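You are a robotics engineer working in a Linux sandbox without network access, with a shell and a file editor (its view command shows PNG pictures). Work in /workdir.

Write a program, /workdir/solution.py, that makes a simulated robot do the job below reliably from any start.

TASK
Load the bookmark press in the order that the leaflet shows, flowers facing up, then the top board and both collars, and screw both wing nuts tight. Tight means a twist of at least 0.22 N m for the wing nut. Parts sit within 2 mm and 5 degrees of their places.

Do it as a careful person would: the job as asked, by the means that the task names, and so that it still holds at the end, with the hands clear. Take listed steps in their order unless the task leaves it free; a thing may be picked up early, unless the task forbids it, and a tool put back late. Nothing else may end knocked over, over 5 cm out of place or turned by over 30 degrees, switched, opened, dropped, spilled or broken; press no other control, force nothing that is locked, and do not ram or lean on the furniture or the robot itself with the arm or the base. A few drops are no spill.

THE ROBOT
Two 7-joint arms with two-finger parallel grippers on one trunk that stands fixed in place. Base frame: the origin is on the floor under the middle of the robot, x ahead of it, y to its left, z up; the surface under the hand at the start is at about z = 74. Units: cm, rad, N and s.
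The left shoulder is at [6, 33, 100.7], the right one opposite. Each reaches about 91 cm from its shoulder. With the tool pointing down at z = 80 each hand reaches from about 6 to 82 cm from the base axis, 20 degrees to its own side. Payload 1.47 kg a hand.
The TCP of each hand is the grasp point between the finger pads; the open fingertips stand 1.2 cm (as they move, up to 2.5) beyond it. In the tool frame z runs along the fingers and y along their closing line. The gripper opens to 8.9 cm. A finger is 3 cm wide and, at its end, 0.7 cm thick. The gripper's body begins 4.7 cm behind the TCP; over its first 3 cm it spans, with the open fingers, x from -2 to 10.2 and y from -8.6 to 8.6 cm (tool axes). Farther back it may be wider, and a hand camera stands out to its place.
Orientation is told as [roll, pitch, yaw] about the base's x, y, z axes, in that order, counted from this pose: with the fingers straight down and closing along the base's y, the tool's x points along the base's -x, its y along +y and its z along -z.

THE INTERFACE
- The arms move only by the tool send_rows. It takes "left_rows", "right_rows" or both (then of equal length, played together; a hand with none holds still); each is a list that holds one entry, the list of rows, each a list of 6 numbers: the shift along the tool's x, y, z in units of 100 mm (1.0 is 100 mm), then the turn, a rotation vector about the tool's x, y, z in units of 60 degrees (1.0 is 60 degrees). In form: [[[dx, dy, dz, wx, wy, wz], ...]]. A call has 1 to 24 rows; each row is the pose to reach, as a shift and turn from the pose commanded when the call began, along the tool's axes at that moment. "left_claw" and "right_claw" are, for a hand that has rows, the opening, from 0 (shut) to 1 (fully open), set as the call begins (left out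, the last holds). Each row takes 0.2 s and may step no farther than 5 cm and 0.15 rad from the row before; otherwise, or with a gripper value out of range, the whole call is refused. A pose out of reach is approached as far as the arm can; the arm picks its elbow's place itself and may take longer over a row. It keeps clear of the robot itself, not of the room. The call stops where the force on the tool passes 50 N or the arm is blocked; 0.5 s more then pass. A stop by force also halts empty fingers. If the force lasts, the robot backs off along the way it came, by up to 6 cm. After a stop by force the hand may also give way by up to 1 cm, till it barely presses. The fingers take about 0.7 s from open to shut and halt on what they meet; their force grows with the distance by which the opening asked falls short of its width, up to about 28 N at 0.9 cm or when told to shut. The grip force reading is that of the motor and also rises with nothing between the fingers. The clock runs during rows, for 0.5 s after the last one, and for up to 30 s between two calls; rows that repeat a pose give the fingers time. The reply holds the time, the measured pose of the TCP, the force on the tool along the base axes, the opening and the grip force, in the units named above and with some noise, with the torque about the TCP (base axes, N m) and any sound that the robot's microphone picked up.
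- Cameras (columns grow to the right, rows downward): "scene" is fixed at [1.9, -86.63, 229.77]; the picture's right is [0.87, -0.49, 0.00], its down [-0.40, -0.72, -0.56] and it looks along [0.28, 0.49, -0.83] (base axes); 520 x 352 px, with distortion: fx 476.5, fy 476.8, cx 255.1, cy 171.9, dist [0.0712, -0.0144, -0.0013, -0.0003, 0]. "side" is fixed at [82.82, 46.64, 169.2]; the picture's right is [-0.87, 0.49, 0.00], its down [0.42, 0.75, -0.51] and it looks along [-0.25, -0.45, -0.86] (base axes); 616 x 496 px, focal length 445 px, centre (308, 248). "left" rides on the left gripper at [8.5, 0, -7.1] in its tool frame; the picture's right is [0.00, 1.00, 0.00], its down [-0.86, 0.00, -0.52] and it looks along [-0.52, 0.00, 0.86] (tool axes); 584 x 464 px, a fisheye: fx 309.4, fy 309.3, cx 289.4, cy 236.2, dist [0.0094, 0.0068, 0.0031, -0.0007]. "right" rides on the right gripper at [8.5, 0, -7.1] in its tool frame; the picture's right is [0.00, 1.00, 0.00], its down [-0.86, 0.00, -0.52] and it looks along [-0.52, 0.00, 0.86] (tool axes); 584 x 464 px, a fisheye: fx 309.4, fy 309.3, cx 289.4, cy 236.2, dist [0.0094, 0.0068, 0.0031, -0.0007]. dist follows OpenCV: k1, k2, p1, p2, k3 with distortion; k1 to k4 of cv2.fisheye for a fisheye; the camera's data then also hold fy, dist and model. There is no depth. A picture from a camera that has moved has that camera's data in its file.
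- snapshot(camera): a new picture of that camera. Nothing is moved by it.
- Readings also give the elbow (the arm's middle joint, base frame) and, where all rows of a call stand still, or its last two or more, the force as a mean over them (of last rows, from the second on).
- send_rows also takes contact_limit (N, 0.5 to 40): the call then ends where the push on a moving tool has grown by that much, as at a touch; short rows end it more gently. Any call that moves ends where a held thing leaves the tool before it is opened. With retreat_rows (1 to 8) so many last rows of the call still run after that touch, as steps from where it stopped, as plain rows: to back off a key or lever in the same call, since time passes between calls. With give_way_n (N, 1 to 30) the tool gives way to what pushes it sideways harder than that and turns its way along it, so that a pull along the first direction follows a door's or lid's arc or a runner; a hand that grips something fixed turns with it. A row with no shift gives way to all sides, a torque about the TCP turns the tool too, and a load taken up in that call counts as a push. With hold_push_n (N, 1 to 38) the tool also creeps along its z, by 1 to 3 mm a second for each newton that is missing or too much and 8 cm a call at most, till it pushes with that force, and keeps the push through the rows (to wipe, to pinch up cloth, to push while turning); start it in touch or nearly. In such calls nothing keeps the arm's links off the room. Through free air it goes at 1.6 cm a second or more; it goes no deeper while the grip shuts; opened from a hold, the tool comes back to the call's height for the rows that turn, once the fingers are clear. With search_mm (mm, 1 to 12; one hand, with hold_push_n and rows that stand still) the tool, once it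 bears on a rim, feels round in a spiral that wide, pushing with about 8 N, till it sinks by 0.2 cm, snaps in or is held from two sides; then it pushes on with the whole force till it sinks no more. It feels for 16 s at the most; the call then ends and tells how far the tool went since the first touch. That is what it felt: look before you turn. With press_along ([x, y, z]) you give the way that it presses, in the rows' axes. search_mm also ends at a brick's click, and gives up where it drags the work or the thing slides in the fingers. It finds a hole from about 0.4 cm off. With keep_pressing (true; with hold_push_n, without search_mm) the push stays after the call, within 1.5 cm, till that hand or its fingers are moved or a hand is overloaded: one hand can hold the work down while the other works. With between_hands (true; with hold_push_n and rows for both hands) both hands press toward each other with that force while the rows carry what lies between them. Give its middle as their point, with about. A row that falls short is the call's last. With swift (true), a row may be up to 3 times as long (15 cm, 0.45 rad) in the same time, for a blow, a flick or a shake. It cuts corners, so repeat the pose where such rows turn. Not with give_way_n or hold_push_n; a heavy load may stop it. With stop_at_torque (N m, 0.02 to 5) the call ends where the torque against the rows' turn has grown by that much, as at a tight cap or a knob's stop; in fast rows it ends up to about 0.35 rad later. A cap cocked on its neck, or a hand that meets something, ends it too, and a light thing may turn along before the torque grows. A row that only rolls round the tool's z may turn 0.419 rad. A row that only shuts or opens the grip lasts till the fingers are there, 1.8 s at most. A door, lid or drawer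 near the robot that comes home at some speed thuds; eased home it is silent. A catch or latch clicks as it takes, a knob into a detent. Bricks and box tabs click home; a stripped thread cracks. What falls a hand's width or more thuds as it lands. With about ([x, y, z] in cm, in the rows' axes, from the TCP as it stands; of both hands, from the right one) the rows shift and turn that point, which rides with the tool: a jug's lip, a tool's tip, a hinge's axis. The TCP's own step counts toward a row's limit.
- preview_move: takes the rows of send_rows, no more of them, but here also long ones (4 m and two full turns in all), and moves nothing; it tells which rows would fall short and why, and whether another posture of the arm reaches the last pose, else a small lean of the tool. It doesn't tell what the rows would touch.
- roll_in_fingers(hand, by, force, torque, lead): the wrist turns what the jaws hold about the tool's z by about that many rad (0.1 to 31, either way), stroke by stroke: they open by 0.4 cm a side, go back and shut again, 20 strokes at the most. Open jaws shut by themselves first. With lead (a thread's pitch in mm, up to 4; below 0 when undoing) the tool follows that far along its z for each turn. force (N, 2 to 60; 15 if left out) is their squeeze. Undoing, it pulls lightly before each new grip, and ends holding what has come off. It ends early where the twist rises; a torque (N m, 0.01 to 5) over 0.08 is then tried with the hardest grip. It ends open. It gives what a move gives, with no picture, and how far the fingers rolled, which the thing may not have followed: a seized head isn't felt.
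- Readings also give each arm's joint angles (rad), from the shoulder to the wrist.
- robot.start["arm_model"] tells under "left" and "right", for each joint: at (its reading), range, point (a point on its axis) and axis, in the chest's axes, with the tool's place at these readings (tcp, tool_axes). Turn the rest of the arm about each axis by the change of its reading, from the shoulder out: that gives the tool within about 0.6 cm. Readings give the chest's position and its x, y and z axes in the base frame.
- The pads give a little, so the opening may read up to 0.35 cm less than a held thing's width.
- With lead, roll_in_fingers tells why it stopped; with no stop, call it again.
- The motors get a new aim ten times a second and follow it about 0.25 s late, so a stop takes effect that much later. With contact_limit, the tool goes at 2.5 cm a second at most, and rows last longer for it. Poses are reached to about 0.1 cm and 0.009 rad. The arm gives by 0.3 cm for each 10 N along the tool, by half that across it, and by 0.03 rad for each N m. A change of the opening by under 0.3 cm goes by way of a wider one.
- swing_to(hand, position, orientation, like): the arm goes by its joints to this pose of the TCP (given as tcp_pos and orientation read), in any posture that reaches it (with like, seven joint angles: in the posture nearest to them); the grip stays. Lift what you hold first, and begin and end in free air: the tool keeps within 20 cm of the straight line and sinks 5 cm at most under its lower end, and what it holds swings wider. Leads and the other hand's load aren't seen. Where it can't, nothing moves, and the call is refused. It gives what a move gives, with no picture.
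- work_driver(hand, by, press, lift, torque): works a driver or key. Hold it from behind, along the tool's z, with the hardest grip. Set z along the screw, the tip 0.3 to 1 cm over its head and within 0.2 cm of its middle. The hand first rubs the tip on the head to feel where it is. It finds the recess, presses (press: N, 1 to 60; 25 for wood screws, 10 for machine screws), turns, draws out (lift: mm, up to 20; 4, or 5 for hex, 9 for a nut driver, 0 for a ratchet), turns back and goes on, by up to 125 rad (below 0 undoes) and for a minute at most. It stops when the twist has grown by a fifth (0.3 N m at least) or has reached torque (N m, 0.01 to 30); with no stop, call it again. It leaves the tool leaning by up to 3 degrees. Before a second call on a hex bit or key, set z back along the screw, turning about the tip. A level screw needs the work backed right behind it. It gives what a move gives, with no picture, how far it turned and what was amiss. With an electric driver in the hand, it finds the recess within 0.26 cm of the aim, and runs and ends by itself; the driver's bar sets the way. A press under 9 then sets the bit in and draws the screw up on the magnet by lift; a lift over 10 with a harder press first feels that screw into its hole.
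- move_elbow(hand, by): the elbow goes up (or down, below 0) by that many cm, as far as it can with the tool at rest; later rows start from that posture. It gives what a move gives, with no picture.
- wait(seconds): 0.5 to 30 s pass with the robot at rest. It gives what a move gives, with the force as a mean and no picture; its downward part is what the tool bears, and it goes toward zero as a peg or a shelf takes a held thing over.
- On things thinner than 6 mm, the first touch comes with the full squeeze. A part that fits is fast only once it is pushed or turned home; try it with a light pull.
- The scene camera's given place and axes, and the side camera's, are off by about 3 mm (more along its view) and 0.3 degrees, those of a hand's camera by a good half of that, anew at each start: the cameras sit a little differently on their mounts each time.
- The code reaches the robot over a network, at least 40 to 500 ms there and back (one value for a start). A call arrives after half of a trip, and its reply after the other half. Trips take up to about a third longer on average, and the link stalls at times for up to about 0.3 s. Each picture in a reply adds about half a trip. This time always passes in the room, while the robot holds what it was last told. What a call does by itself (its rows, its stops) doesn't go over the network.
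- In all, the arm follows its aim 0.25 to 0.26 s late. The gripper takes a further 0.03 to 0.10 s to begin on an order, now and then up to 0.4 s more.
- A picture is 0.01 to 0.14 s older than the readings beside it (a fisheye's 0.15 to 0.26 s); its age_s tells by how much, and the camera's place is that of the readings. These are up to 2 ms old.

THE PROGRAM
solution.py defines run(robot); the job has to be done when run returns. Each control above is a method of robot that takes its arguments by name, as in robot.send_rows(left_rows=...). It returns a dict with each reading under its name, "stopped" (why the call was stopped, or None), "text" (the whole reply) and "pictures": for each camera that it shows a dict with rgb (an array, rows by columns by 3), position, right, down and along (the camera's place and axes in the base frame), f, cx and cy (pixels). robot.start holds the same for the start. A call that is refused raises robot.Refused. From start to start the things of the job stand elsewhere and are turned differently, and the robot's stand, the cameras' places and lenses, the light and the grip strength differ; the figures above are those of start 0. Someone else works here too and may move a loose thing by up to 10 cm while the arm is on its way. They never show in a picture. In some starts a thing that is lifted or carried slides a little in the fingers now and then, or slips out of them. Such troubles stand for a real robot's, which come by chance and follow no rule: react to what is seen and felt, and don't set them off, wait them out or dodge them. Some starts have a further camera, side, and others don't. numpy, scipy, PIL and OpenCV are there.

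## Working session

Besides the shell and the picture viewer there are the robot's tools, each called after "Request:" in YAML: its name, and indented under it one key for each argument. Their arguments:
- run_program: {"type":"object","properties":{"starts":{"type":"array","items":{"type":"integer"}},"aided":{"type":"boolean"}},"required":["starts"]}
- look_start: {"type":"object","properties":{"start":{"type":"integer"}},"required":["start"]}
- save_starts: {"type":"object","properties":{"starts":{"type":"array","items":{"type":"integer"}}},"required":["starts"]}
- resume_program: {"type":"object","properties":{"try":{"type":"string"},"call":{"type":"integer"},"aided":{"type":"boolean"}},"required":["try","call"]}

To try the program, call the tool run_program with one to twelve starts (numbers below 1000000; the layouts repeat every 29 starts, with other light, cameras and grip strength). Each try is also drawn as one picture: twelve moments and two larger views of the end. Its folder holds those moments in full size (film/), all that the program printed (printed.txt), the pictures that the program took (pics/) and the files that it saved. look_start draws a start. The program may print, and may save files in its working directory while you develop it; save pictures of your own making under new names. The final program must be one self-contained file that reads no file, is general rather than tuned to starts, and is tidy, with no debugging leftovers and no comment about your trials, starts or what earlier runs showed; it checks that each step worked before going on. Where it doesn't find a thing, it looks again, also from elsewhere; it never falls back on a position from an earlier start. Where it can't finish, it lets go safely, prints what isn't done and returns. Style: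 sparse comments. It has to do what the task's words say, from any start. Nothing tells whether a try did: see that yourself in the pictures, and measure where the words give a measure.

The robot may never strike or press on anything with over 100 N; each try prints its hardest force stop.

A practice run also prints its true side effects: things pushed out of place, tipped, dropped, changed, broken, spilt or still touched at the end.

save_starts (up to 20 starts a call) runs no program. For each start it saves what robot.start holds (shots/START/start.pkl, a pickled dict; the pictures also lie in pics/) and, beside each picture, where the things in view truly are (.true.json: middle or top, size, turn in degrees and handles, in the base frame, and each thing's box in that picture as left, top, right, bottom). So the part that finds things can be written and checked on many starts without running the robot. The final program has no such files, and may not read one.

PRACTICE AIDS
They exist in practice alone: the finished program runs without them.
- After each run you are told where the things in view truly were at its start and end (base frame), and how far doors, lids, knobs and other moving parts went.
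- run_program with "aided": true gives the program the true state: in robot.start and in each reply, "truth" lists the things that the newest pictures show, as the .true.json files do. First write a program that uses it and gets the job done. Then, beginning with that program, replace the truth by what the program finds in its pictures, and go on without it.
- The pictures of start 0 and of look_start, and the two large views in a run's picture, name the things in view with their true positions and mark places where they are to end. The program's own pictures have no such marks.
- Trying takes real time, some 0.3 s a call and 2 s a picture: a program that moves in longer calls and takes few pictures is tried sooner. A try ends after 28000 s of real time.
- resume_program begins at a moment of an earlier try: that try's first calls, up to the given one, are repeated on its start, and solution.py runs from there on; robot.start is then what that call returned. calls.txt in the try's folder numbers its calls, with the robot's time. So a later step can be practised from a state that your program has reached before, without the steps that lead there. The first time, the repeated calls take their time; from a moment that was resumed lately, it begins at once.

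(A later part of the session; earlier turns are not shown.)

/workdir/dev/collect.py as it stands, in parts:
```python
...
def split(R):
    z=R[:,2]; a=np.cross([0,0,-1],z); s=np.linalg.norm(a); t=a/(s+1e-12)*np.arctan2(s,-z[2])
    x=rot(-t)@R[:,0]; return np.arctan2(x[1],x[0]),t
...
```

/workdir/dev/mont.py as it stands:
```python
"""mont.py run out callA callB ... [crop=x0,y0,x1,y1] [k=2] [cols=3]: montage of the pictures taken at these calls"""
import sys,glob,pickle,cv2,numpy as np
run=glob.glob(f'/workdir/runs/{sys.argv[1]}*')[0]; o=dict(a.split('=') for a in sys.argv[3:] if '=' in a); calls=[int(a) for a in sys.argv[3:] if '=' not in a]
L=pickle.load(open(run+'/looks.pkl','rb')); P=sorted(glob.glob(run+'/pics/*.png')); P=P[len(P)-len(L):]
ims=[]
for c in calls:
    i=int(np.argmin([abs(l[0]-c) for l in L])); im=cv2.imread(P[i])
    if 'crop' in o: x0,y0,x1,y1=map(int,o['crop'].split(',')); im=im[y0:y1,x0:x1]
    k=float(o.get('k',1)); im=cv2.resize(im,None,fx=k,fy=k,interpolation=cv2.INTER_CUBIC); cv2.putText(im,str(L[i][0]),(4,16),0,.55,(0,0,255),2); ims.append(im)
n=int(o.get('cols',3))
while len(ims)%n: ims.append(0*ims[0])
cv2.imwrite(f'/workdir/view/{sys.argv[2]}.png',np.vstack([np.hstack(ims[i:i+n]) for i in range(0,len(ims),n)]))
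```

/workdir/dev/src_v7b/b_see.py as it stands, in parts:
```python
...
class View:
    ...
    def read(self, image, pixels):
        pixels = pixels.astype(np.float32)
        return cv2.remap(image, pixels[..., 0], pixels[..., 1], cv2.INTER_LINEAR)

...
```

View /workdir/view/a.png

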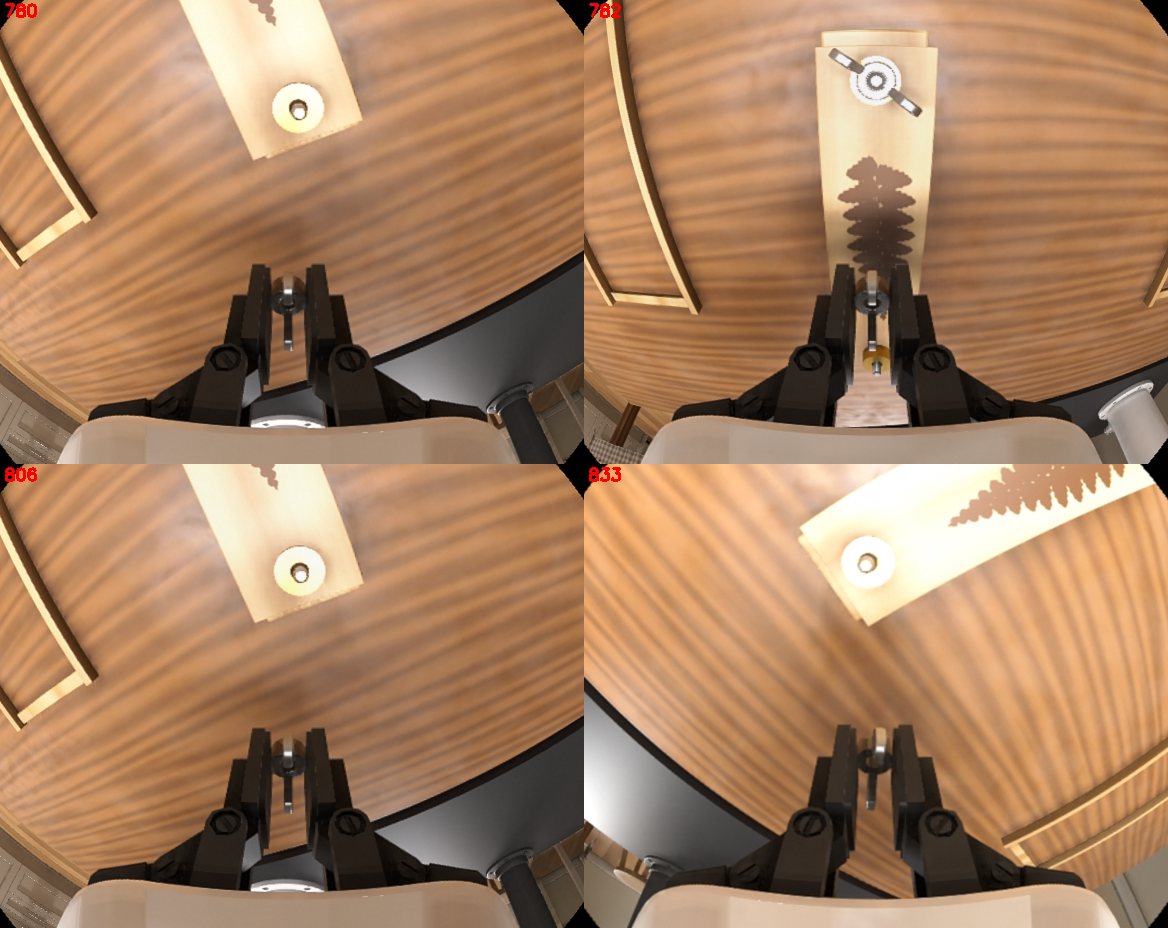

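View /workdir/view/b.png

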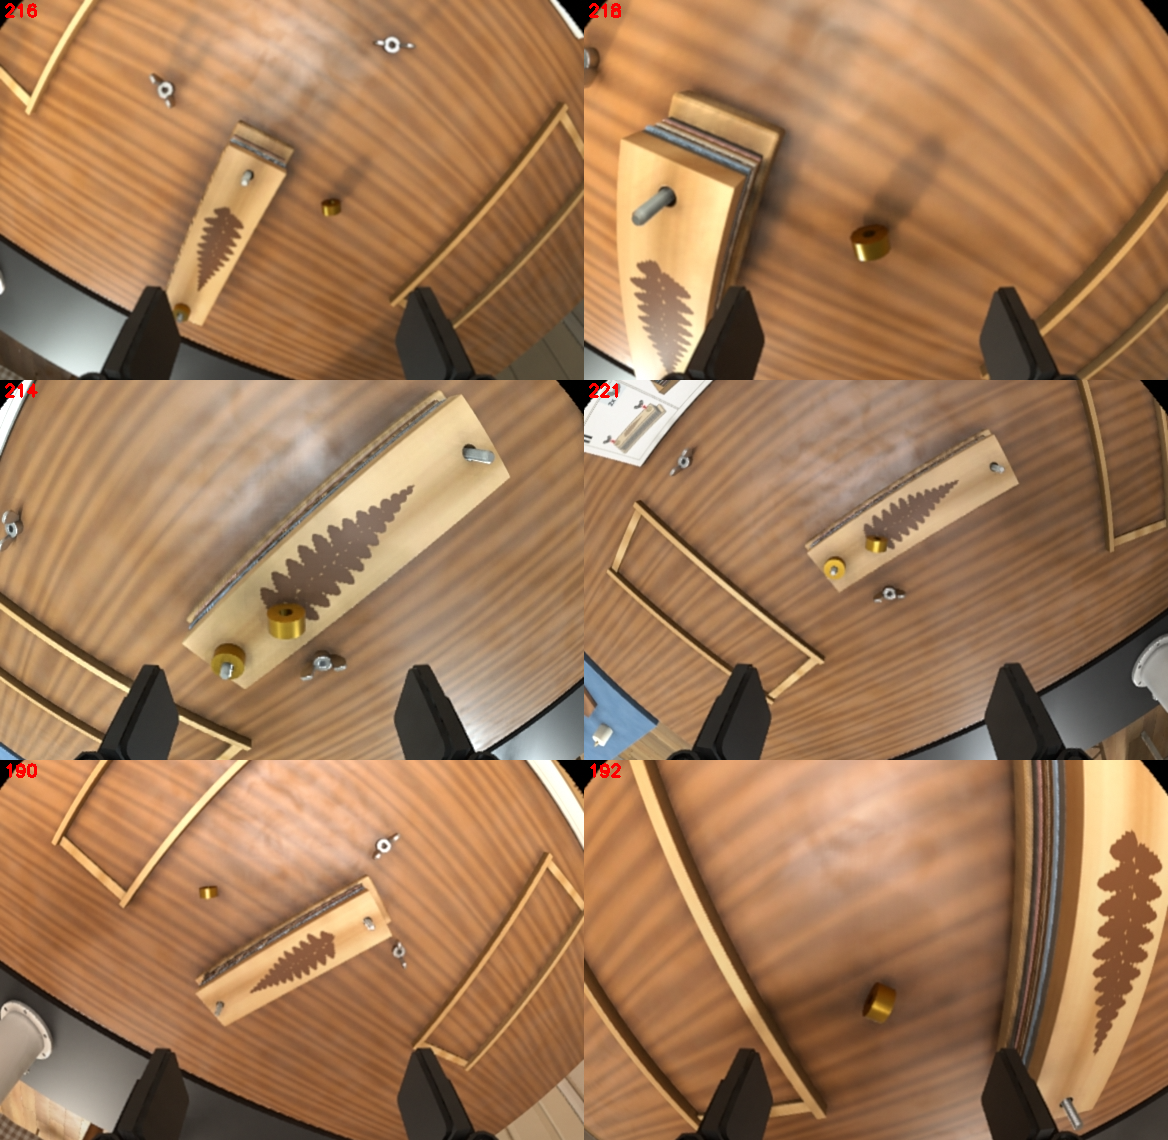

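```bash
cd /workdir; cat > /tmp/t.py <<'EOF'
import glob,re,collections
out=[]
for f in sorted(glob.glob('/workdir/runs/0[12]*/log.txt')):
    L=open(f,errors='replace').read().split('\n'); done=0
    for i,l in enumerate(L):
        if ' DONE ' in l: done+=1
        m=re.match(r'\[(\d+)\] tip \[.*\] (\S+) (\S+)',l)
        if m:
            s,q=float(m[2]),float(m[3]); ctx='lid' if ' lid ' in L[i-1] else 'plate' if done<8 else 'collar' if done<10 else 'nut'
            out.append((f.split('/')[3],int(m[1]),ctx,done,s,q,s>0.15 and s+q>0.8))
import numpy as np
for c in ('plate','collar','nut','lid'):
    o=[x for x in out if x[2]==c]; print(c,len(o),sum(not x[6] for x in o),np.percentile([x[4] for x in o],[1,2,5,10,50]).round(2))
d=collections.defaultdict(list)
for x in out:
    if x[2]!='lid' and not x[6]: d[x[0]].append(x[1:2]+x[3:6])
for k,v in d.items(): print(k,v[:5])
EOF
python /tmp/t.py; python dev/mont.py 026_start456 a 218 222 cols=2
```

```text
plate 1005 111 [-0.    0.    0.    0.12  1.04]
collar 212 1 [0.26 0.28 0.32 0.39 0.54]
nut 91 9 [0.01 0.01 0.01 0.2  0.49]
lid 883 15 [0.02 0.17 0.27 0.34 0.59]
013_start17 [(114, 4, 0.06, 0.5), (118, 4, 0.006, 0.35), (143, 4, 0.187, 0.55), (163, 4, 0.003, 0.0), (191, 4, -0.003, 0.2)]
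013_start8 [(87, 3, -0.0, 0.15)]
015_start51 [(60, 1, 0.009, 0.6), (64, 1, 0.024, 0.55), (114, 4, 0.06, 0.5), (118, 4, 0.087, 0.65)]
016_start106 [(75, 1, 0.071, 0.471), (127, 1, 0.019, 0.45), (234, 4, 0.0, 0.0), (291, 5, 0.003, 0.083)]
016_start109 [(60, 1, 0.005, 0.35), (64, 1, 0.008, 0.5), (114, 4, 0.002, 0.4), (118, 4, 0.026, 0.45), (165, 6, 0.024, 0.35)]
016_start79 [(157, 7, 0.002, 0.0)]
016_start88 [(140, 4, 0.0, 0.0), (144, 4, 0.0, 0.0)]
016_start92 [(114, 1, 0.156, 0.5), (319, 4, 0.103, 0.55)]
016_start93 [(184, 5, 0.087, 0.5)]
017_start181 [(138, 5, 0.005, 0.6), (144, 5, 0.001, 0.4), (161, 6, -0.002, 0.1)]
018_start203 [(156, 2, 0.0, 0.0), (179, 2, 0.028, 0.65)]
018_start205 [(42, 0, 0.114, 0.75), (163, 2, -0.009, 0.15)]
018_start206 [(76, 1, 0.01, 0.214), (80, 1, 0.009, 0.214)]
018_start219 [(71, 1, -0.0, 0.15)]
018_start223 [(74, 1, 0.006, 0.0)]
018_start227 [(527, 7, 0.025, 0.25)]
019_start205 [(93, 1, 0.308, 0.45), (114, 1, -0.003, 0.2), (135, 1, -0.002, 0.15), (156, 1, 0.093, 0.5), (177, 1, 0.045, 0.7)]
019_start207 [(142, 2, 0.005, 0.1), (411, 6, 0.002, 0.15)]
019_start213 [(332, 6, 0.134, 0.6)]
019_start227 [(608, 6, 0.014, 0.15)]
019_start235 [(191, 1, 0.009, 0.35), (195, 1, 0.001, 0.2)]
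019_start239 [(265, 4, 0.005, 0.0), (270, 4, 0.012, 0.0)]
020_start241 [(345, 7, 0.309, 0.45)]
020_start245 [(219, 3, 0.081, 0.6)]
020_start250 [(246, 5, 0.0, 0.0)]
021_start320 [(143, 6, 0.0, 0.0)]
021_start341 [(62, 1, 0.0, 0.15), (66, 1, 0.004, 0.4), (119, 4, 0.004, 0.2), (123, 4, 0.005, 0.15), (173, 6, 0.001, 0.15)]
024_start412 [(245, 5, 0.001, 0.0), (272, 5, 0.113, 0.5), (299, 5, 0.041, 0.6), (325, 5, 0.01, 0.2), (352, 5, 0.31, 0.4)]
024_start414 [(524, 5, 0.0, 0.0)]
024_start416 [(231, 4, 0.006, 0.25), (307, 7, 0.317, 0.4)]
024_start418 [(188, 3, 0.0, 0.0), (224, 3, -0.013, 0.2), (259, 3, -0.001, 0.15), (289, 3, -0.006, 0.15), (319, 3, -0.005, 0.25)]
025_start430 [(161, 5, 0.0, 0.0)]
025_start431 [(172, 5, 0.0, 0.0), (226, 5, 0.0, 0.0)]
025_start436 [(174, 5, 0.0, 0.0)]
025_start438 [(271, 5, 0.015, 0.667)]
026_start451 [(161, 7, 0.166, 0.6)]
026_start453 [(161, 7, -0.016, 0.0), (165, 7, -0.027, 0.25)]
026_start454 [(110, 3, 0.012, 0.538), (114, 3, 0.145, 0.4), (167, 6, -0.008, 0.15)]
026_start456 [(218, 7, 0.001, 0.0), (222, 7, 0.005, 0.0), (780, 11, 0.01, 0.25), (784, 11, 0.009, 0.25), (788, 11, 0.012, 0.25)]
026_start457 [(62, 1, 0.001, 0.3), (66, 1, -0.001, 0.3), (119, 4, 0.074, 0.4), (123, 4, 0.003, 0.15), (173, 6, -0.001, 0.2)]
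026_start458 [(178, 7, 0.003, 0.0), (182, 7, 0.003, 0.0), (190, 7, 0.003, 0.0), (196, 7, 0.006, 0.0), (204, 7, 0.004, 0.0)]
026_start460 [(110, 3, 0.0, 0.0), (114, 3, 0.0, 0.0)]
```

View /workdir/view/a.png

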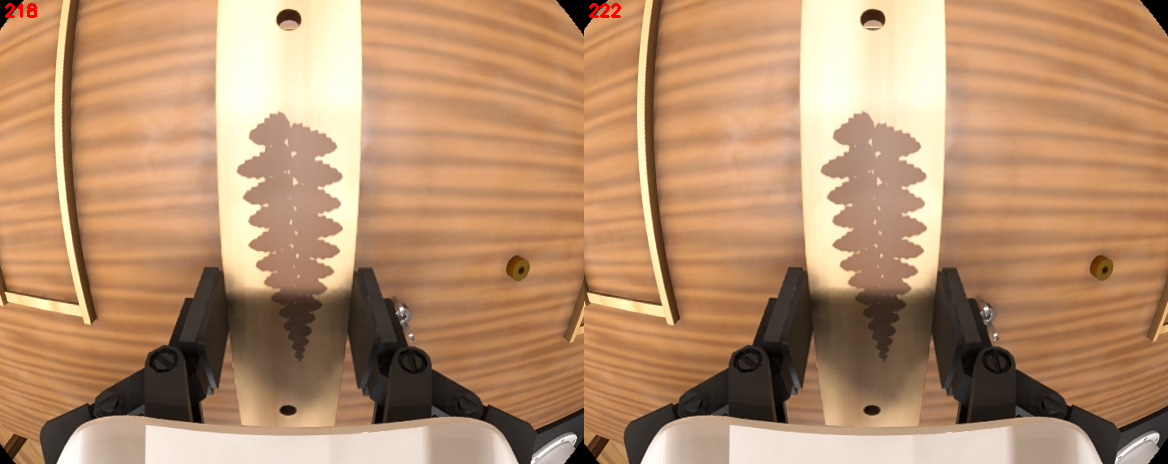

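```bash
cd /workdir; python dev/mont.py 026_start456 a 254 262 290 299 352 780 806 833 cols=4 crop=255,70,330,145 k=4; grep -a "^\[83[0-9]\]\|^\[8[4-9][0-9]\]" runs/026_start456/log.txt | grep -av " mv \|match" | cut -c1-190 | head -40
```

```text
[830] TRUTH [('nut', [53.1, 3.1, 75.1], 1)]
[830] small nut [0.009 0.    2.835] [0.019 0.021 2.835] {0:0.818 1:1.000 2:0.929 3:0.571} True
[833] small nut [0.019 0.021 2.835] [-0.089  0.089  2.835] {0:0.500 1:0.429 2:0.214 3:0.643} False
[834] restage [38.  6. 74.]
[840] fetch nut [38.  6. 74.] left True cost 0.000 skew 0.000 [-0.    -0.     2.727]
[844] TRUTH [('nut', [37.9, 5.9, 75.0], -127)]
[849] TRUTH [('nut', [37.8, 6.0, 75.1], -127)]
[849] small nut [-0.086  0.     2.802] [-0.125  0.028  2.802] {0:0.917 1:1.000 2:0.786 3:1.000} True
[852] small nut [-0.125  0.028  2.802] [-0.127 -0.015  2.802] {0:1.000 1:1.000 2:0.786 3:1.000} True
[852] tip [0.018 0.424 0.   ] 0.007 0.250
[854] lid board [ 0.004 -0.014  0.008] 0.002 {0:0.941 1:0.929 2:0.941 3:0.143 4:0.167} None share 0.488
[854] tip [-0.128  0.138 -0.   ] 0.010 0.500
[856] small nut [-0.126  0.007  2.802] [-0.185 -0.018  2.801] {0:1.000 1:1.000 2:0.857 3:1.000} True
[856] tip [0.009 0.426 0.   ] 0.007 0.250
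[858] lid board [-0.009  0.001  0.008] 0.003 {0:0.889 1:0.929 2:1.000 4:0.333} None share 0.626
[858] tip [-0.218 -0.069  0.   ] 0.002 0.400
[860] small nut [-0.155 -0.006  2.802] [-0.125  0.02   2.801] {0:1.000 1:1.000 2:0.929 3:1.000} True
[860] tip [0.057 0.309 0.   ] 0.011 0.200
[862] lid board [ 0.02  -0.012  0.009] 0.002 {0:1.000 1:1.000 2:1.000 4:0.167} None share 0.582
[862] tip [ 0.414 -0.34   0.   ] -0.014 0.250
[862] restage [53. 18. 74.]
```

View /workdir/view/a.png

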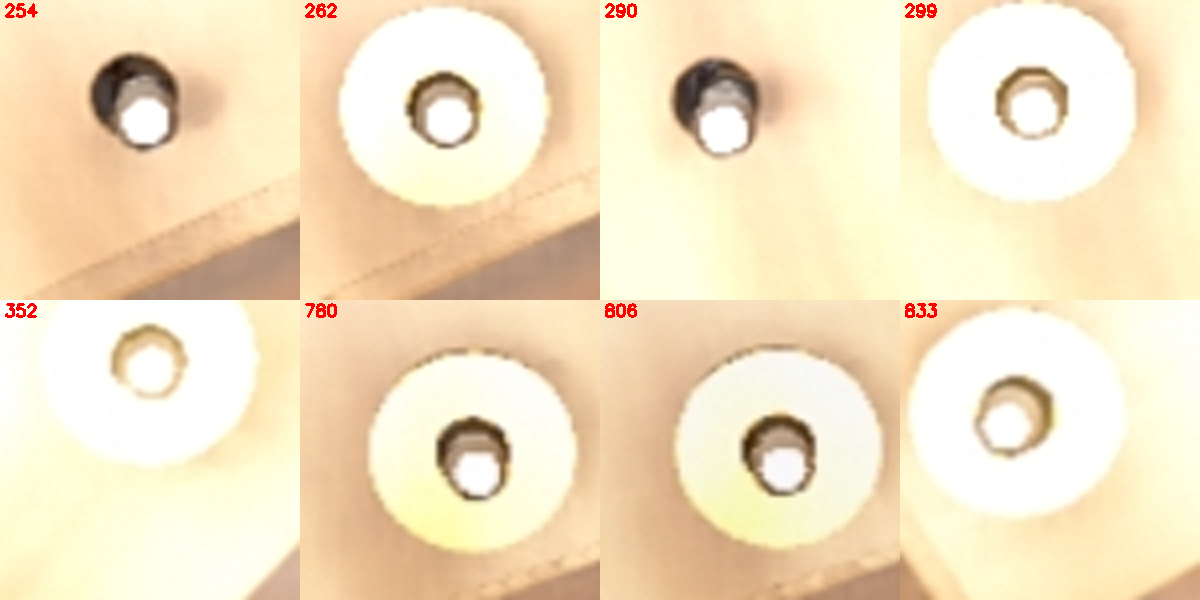

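```bash
cd /workdir; for s in 452; do echo == $s; grep -a "TRUTH\|INJECT\|LOST\|shove\|drag\|fetch\|restage\|UNREACH\|DONE\|force\|passed" runs/026_start$s/log.txt | awk '/INJECT nut/{f=1} f' | cut -c1-200 | head -90; done; for s in 454 458 459 460 461; do echo -n "$s: "; grep -a "INJECT\|LOST\|DONE" runs/026_start$s/log.txt | awk '/INJECT/{f=1} f{printf "%s ", substr($2,1,1) substr($3,1,1)} END{print ""}'; done
```

```text
== 452
[401] INJECT nut [58.676  6.894 73.998] local [1.535 3.305 0.   ] roll 0.206 BASE [62.057  8.251 73.998] 2.387
[404] LOST nut [58.676  6.894 73.998]
[406] TRUTH [('nut', [39.8, 14.9, 75.0], -168), ('nut', [54.5, 3.8, 74.6], -142)]
[410] fetch nut [39.55 15.1  74.  ] left True cost 0.000 skew 0.000 [-0.    -0.     2.727]
[417] TRUTH [('nut', [39.9, 14.9, 75.1], -168), ('nut', [54.5, 3.8, 74.6], -142)]
[420] INJECT nut [57.641 17.623 73.998] local [ 9.637 -3.805  0.   ] roll -0.966 BASE [62.057  8.251 73.998] 2.387
[423] LOST nut [57.641 17.623 73.998]
[425] TRUTH [('nut', [61.7, 19.2, 74.7], 49), ('nut', [54.5, 3.8, 74.6], -142)]
[429] fetch nut [54.35  4.15 74.  ] right True cost 0.700 skew 0.000 [0.012 0.    2.819]
[438] restage [56.  0. 74.]
[443] LOST nut [56.  0. 74.]
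[447] TRUTH [('nut', [61.7, 19.2, 74.7], 49), ('nut', [56.4, -1.1, 75.0], -151)]
[451] fetch nut [56.3 -1.1 74. ] left True cost 0.000 skew 0.000 [-0.    -0.     2.727]
[458] TRUTH [('nut', [61.7, 19.2, 74.7], 49), ('nut', [56.4, -1.1, 75.1], -151)]
[461] TRUTH [('nut', [61.7, 19.2, 74.7], 49)]
[464]  mv l 5 [55.61 14.24 83.75] err [ 0.02 -0.03  0.27] op 1.47 F [ 0.  -0.2  0.5] Tz 0.04 sag 0.08 J7 1.65 {contact_limit:3} stopped in row 5 (left hand): the force on the tool changed by as much a
[595] DONE nut
[595] shove toppled nut [61.95 19.15 74.  ] 0.000 10.000 5.533 0.000 -1.050 1.570 left [69.264 12.331 74.   ]
[600]  mv l 6 [58.05 21.3  76.42] err [-0.04 -0.01  0.16] op 0.00 F [-0.3 -1.2  0.2] Tz -0.01 sag 0.04 J7 1.01 {contact_limit:2} stopped in row 6 (left hand): the force on the tool changed by as much 
[602] LOST nut [69.264 12.331 74.   ]
[604] TRUTH [('nut', [68.9, 13.9, 74.6], 108)]
[608] fetch nut [69.2 14.1 74. ] left False cost 0.000 skew 0.000 [0.    0.    2.452]
[616] LOST nut [69.226 14.124 77.998]
[618] TRUTH [('nut', [65.7, 12.3, 74.6], 118)]
[641] drag nut [68.75 25.75 74.  ] 0.000 0.000 3.000 0.000 0.000 0 0.000 left [71.75 25.75 74.  ] 1.571
[644] LOST nut [68.75 25.75 74.  ]
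[684] shove toppled nut [65.5 12.2 74. ] 0.000 7.000 5.925 0.650 0.700 -1.570 left [72.057  9.749 74.   ]
[687] LOST nut [65.5 12.2 74. ]
[712] shove toppled nut [65.45 12.2  74.  ] 0.000 7.000 5.925 0.650 0.700 -1.570 left [72.007  9.749 74.   ]
[714] elbow 0.237 [-0.03  -0.067 -0.057] time_s: 1713.2left_tcp_pos: [26.97, 45.88, 101.89]left_orientation: [0.004, -0.002, -2.586]left_ft_force: [0.2, -0.8, 0.7]left_wrist_torque: [0.01, -0.03, 0.0]
[720]  mv l 6 [62.2  15.81 76.85] err [0.01 0.05 0.18] op 0.00 F [0.9 0.2 1.3] Tz 0.04 sag 0.14 J7 -2.31 {contact_limit:2} stopped in row 6 (left hand): the force on the tool changed by as much as was
[722] LOST nut [72.007  9.749 74.   ]
[724] TRUTH [('nut', [66.5, 11.3, 74.7], 88)]
[734] shove toppled nut [66.2 11.3 74. ] 0.000 7.000 5.925 0.650 0.700 -1.570 left [72.757  8.849 74.   ]
[740]  mv l 6 [62.96 14.86 76.86] err [0.02 0.   0.19] op 0.02 F [0.9 0.5 0. ] Tz -0.01 sag 0.24 J7 -2.31 {contact_limit:2} stopped in row 6 (left hand): the force on the tool changed by as much as wa
[742] LOST nut [72.757  8.849 74.   ]
[744] TRUTH [('nut', [67.2, 10.6, 74.7], 77)]
[748] shove toppled nut [66.75 10.6  74.  ] 0.000 7.000 5.925 0.650 1.050 -1.570 left [73.307  8.149 74.   ]
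[754]  mv l 6 [63.62 14.46 76.84] err [ 0.01 -0.02  0.17] op 0.00 F [-0.4 -0.2  1.2] Tz -0.01 sag 0.25 J7 -2.30 {contact_limit:2} stopped in row 6 (left hand): the force on the tool changed by as much
[756] LOST nut [73.307  8.149 74.   ]
[758] TRUTH [('nut', [67.4, 10.3, 74.7], 73)]
[762] drag toppled nut [66.9  10.45 74.  ] 0.000 0.000 3.000 0.393 0.000 0 -0.500 left [69.672 11.598 74.   ] 2.723
[767]  mv l 8 [66.97 10.41 77.83] err [ 0.07 -0.04  0.81] op 0.00 F [-0.7 -0.2  0.4] Tz -0.02 sag 0.52 J7 -0.78 {contact_limit:2} stopped in row 7 (left hand): the force on the tool changed by as much
[769] LOST nut [69.672 11.598 74.   ]
[771] TRUTH [('nut', [69.3, 10.2, 75.0], 118)]
[775] fetch nut [69.25 10.1  74.  ] left False cost 2.000 skew 0.000 [ 0.115 -0.     3.137]
[782] TRUTH [('nut', [69.3, 10.1, 75.1], 117)]
[783] restage [71. 12. 74.]
[788] fetch nut [71. 12. 74.] left True cost 0.000 skew 0.000 [-0.    -0.     2.727]
[790] TRUTH [('nut', [71.2, 12.0, 75.0], 120)]
[795] TRUTH [('nut', [71.2, 12.0, 75.1], 120)]
[798] INJECT nut [59.654 10.843 74.   ] local [ 4.018 -0.577  0.   ] roll 0.080 BASE [62.199  7.681 74.   ] 2.391
[801] LOST nut [59.654 10.843 74.   ]
[803] TRUTH [('nut', [59.6, 10.9, 80.5], -132)]
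[807] fetch nut [59.646 10.86  79.5  ] left False cost 4.050 skew -1.350 [0.    0.    2.609]
[815] restage [65. 18. 74.]
[818]  mv l 5 [65.05 17.98 76.59] err [-0.09 -0.02  0.12] op 3.73 F [1.1 0.7 0.5] Tz 0.01 sag 0.60 J7 -0.46 {contact_limit:3} stopped in row 5 (left hand): the force on the tool changed by as much as 
[821] fetch nut [65. 18. 74.] left True cost 0.000 skew 0.000 [0.    0.    2.727]
[823] TRUTH [('nut', [65.0, 18.0, 75.0], -121)]
[828] TRUTH [('nut', [65.0, 18.0, 75.1], -121)]
[830] elbow 0.281 [-0.004 -0.058  0.122] time_s: 2000.3left_tcp_pos: [64.97, 17.9, 79.38]left_orientation: [0.0, 0.002, -2.121]left_ft_force: [0.2, 0.4, 0.5]left_wrist_torque: [0.0, -0.01, 0.04]left_o
[832] INJECT nut [60.508  1.997 74.   ] local [-2.64   5.311  0.   ] roll 0.993 BASE [62.199  7.681 74.   ] 2.391
[835] LOST nut [60.508  1.997 74.   ]
[837] TRUTH [('nut', [58.6, 2.4, 74.7], -80)]
[841] drag nut [69.65 30.4  74.  ] 0.000 0.000 3.000 0.000 0.000 0 0.000 left [72.65 30.4  74.  ] 1.571
[843] LOST nut [69.65 30.4  74.  ]
[883] shove toppled nut [58.9   2.55 74.  ] 0.000 10.000 2.784 0.000 1.050 1.570 left [49.533  6.051 74.   ]
[888]  mv l 6 [62.62  0.13 76.43] err [0.06 0.07 0.17] op 0.03 F [ 0.4 -0.2  1.6] Tz -0.01 sag 0.19 J7 -1.52 {contact_limit:2} stopped in row 6 (left hand): the force on the tool changed by as much as
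[890] LOST nut [49.533  6.051 74.   ]
[892] TRUTH [('nut', [53.6, 5.8, 74.7], 147)]
[896] fetch nut [53.55  5.55 74.  ] left True cost 0.700 skew 0.000 [0.012 0.    2.819]
[904] fetch nut [53.55  5.55 74.  ] left True cost 0.700 skew 0.000 [0.012 0.    2.819]
[906] TRUTH [('nut', [52.6, 4.9, 74.6], 93)]
[906] LOST nut [53.55  5.55 74.  ]
[912] fetch nut [52.2   4.85 74.  ] right True cost 0.700 skew 0.000 [0.012 0.    2.819]
[921] restage [53.  3. 74.]
[927] LOST nut [53.  3. 74.]
[931] TRUTH [('nut', [53.6, 2.2, 75.0], 27)]
[935] fetch nut [53.6   2.15 74.  ] left True cost 0.000 skew 0.000 [-0.    -0.     2.727]
[942] TRUTH [('nut', [53.7, 2.1, 75.1], 27)]
[948]  mv l 5 [68.66  1.82 84.  ] err [ 0.04 -0.01  0.47] op 1.48 F [-0.7 -0.7  1.3] Tz -0.01 sag 0.37 J7 1.44 {contact_limit:3} stopped in row 5 (left hand): the force on the tool changed by as much 
[1092] DONE nut
454: Ic Lc Dc Ic Lc Dc In Ln Ln In Ln Dn In Ln Ln Ln Ln Ln In Ln Ln Dn 
458: Ic Lc Dc Ic Lc Dc In Ln In Ln Ln Dn In Ln Ln Ln Ln Ln Ln Ln In Ln Ln Dn 
459: Ic Lc Lc Dc In Ln In Ln Dn Ln Ln In Ln In Ln Ln Dn 
460: Ic Lc Dc Ic Lc Dc In Ln In Ln Dn Ln Ln In Ln Ln Ln Ln Ln Ln Ln Ln Ln Ln Ln Ln Ln Ln 
461: Ic Lc Dc Ic Lc Dc In Ln In Ln Ln Dn Ln Ln In Ln In Ln Dn 
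```

```bash
cd /workdir; grep -a -B7 -A2 "stopped" runs/026_start452/log.txt | grep -a -B7 -A2 "50 N\|passed\|limit of" | cut -c1-330 | head -30;  grep -a -B7 -A2 "50 N\|passed\|limit of" runs/025_start433/log.txt | cut -c1-330 | head -30
```

```text
[116] fetch pink [70.652  7.569 74.844] left False cost 7.730 skew 0.550 [-4.618  0.137  2.522]
[117]  mv l 20 [74.45  4.94 82.29] err [0.   0.09 0.02] op 8.91 F [0.2 0.5 0.3] Tz 0.01 sag 0.20 J7 0.24 {left_claw:1.000} 
[119]  mv l 8 [70.93  1.32 86.3 ] err [-0.02  0.    0.02] op 8.91 F [ 0.1  0.3 -0.1] Tz 0.00 sag 0.19 J7 0.32 {left_claw:1.000} 
[121]  mv l 8 [74.49  4.9  82.37] err [0.04 0.01 0.09] op 8.91 F [-0.8  0.1  0.2] Tz -0.03 sag 0.21 J7 0.24 {left_claw:1.000} 
[121] seen pink [70.629  7.555 74.858] [-0.023 -0.014  0.014] dyaw -0.001 tilt 0.352 {0:1.000 1:1.000 2:1.000 4:1.000}
[122]  mv l 9 [74.44  4.76 78.71] err [-0.01 -0.09 -0.06] op 8.91 F [-0.2  0.9 -0.1] Tz -0.02 sag 0.20 J7 0.21 {left_claw:1.000} 
[123]  mv l 5 [74.47  4.83 77.2 ] err [ 0.02 -0.02 -0.07] op 8.91 F [ 0.4  0.3 -0.1] Tz 0.00 sag 0.21 J7 0.21 {contact_limit:4.000} 
[124]  mv l 4 [74.55  4.71 77.68] err [ 0.1  -0.13  0.43] op 4.54 F [ 0.1  0.4 -0.3] Tz 0.00 sag 0.24 J7 0.21 {left_claw:0.411} stopped in row 1 (left hand): the force on the tool passed its limit at 50 N (the readings
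[125]  mv l 4 [74.58  4.78 77.77] err [0.03 0.07 0.09] op 0.00 F [-0.6  1.   0.3] Tz 0.03 sag 0.24 J7 0.21 {left_claw:0.000} 
[126]  mv l 4 [74.58  4.78 77.76] err [0.03 0.07 0.08] op 8.87 F [ 0.7 -0.3  0.3] Tz 0.03 sag 0.24 J7 0.21 {left_claw:1.000} 
[236] searched felt [('felt', array([54.065,  4.771, 73.993]), 0.0, 0.91)]
[236] drag felt [54.065  4.771 73.993] 0.000 -6.000 3.000 4.320 -6.500 0 0.000 left [52.35  -3.985 74.   ] 1.389
[237]  mv l 15 [53.2  -1.69 82.06] err [ 0.04 -0.03  0.04] op 8.87 F [0.  0.4 0.3] Tz -0.03 sag 0.30 J7 -0.11 {left_claw:1.000} 
[238] seen felt [53.968  4.751 73.999] [-0.097 -0.021  0.006] dyaw 0.003 tilt 0.001 {0:0.906 1:1.000 2:1.000 3:1.000 4:1.000 5:0.750}
[239]  mv l 4 [53.21 -1.69 82.07] err [ 0.04 -0.02  0.04] op 2.05 F [ 0.4 -1.3  0. ] Tz 0.04 sag 0.30 J7 -0.11 {left_claw:0.226} 
[240]  mv l 10 [53.14 -1.69 78.54] err [-0.02 -0.03  0.02] op 2.05 F [ 1.  -0.1  0.1] Tz 0.02 sag 0.29 J7 -0.13  
[241]  mv l 8 [53.22 -1.63 77.02] err [0.06 0.03 1.  ] op 2.05 F [-0.4 -0.3  1.3] Tz 0.00 sag 0.31 J7 -0.14 {contact_limit:2} stopped in row 6 (left hand): the force on the tool changed by as much as was asked; the c
[242]  mv l 23 [52.56 -4.96 77.03] err [1.47 5.35 0.03] op 2.05 F [ 0.  -0.4  0.2] Tz -0.01 sag 0.29 J7 -0.07 {hold_push_n:4 press_along:[1.994887060546088e-06, -0.0012897215613353705, 0.9999991683068113]} stopped in row 12 (left hand): the force on the tool passed its limit at 50 N (the reading
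[243]  mv l 11 [52.59 -4.92 82.06] err [0.03 0.04 0.03] op 2.05 F [ 0.1  0.6 -0.4] Tz -0.01 sag 0.29 J7 -0.05  
[243] LOST felt [52.35  -3.985 74.   ]
```

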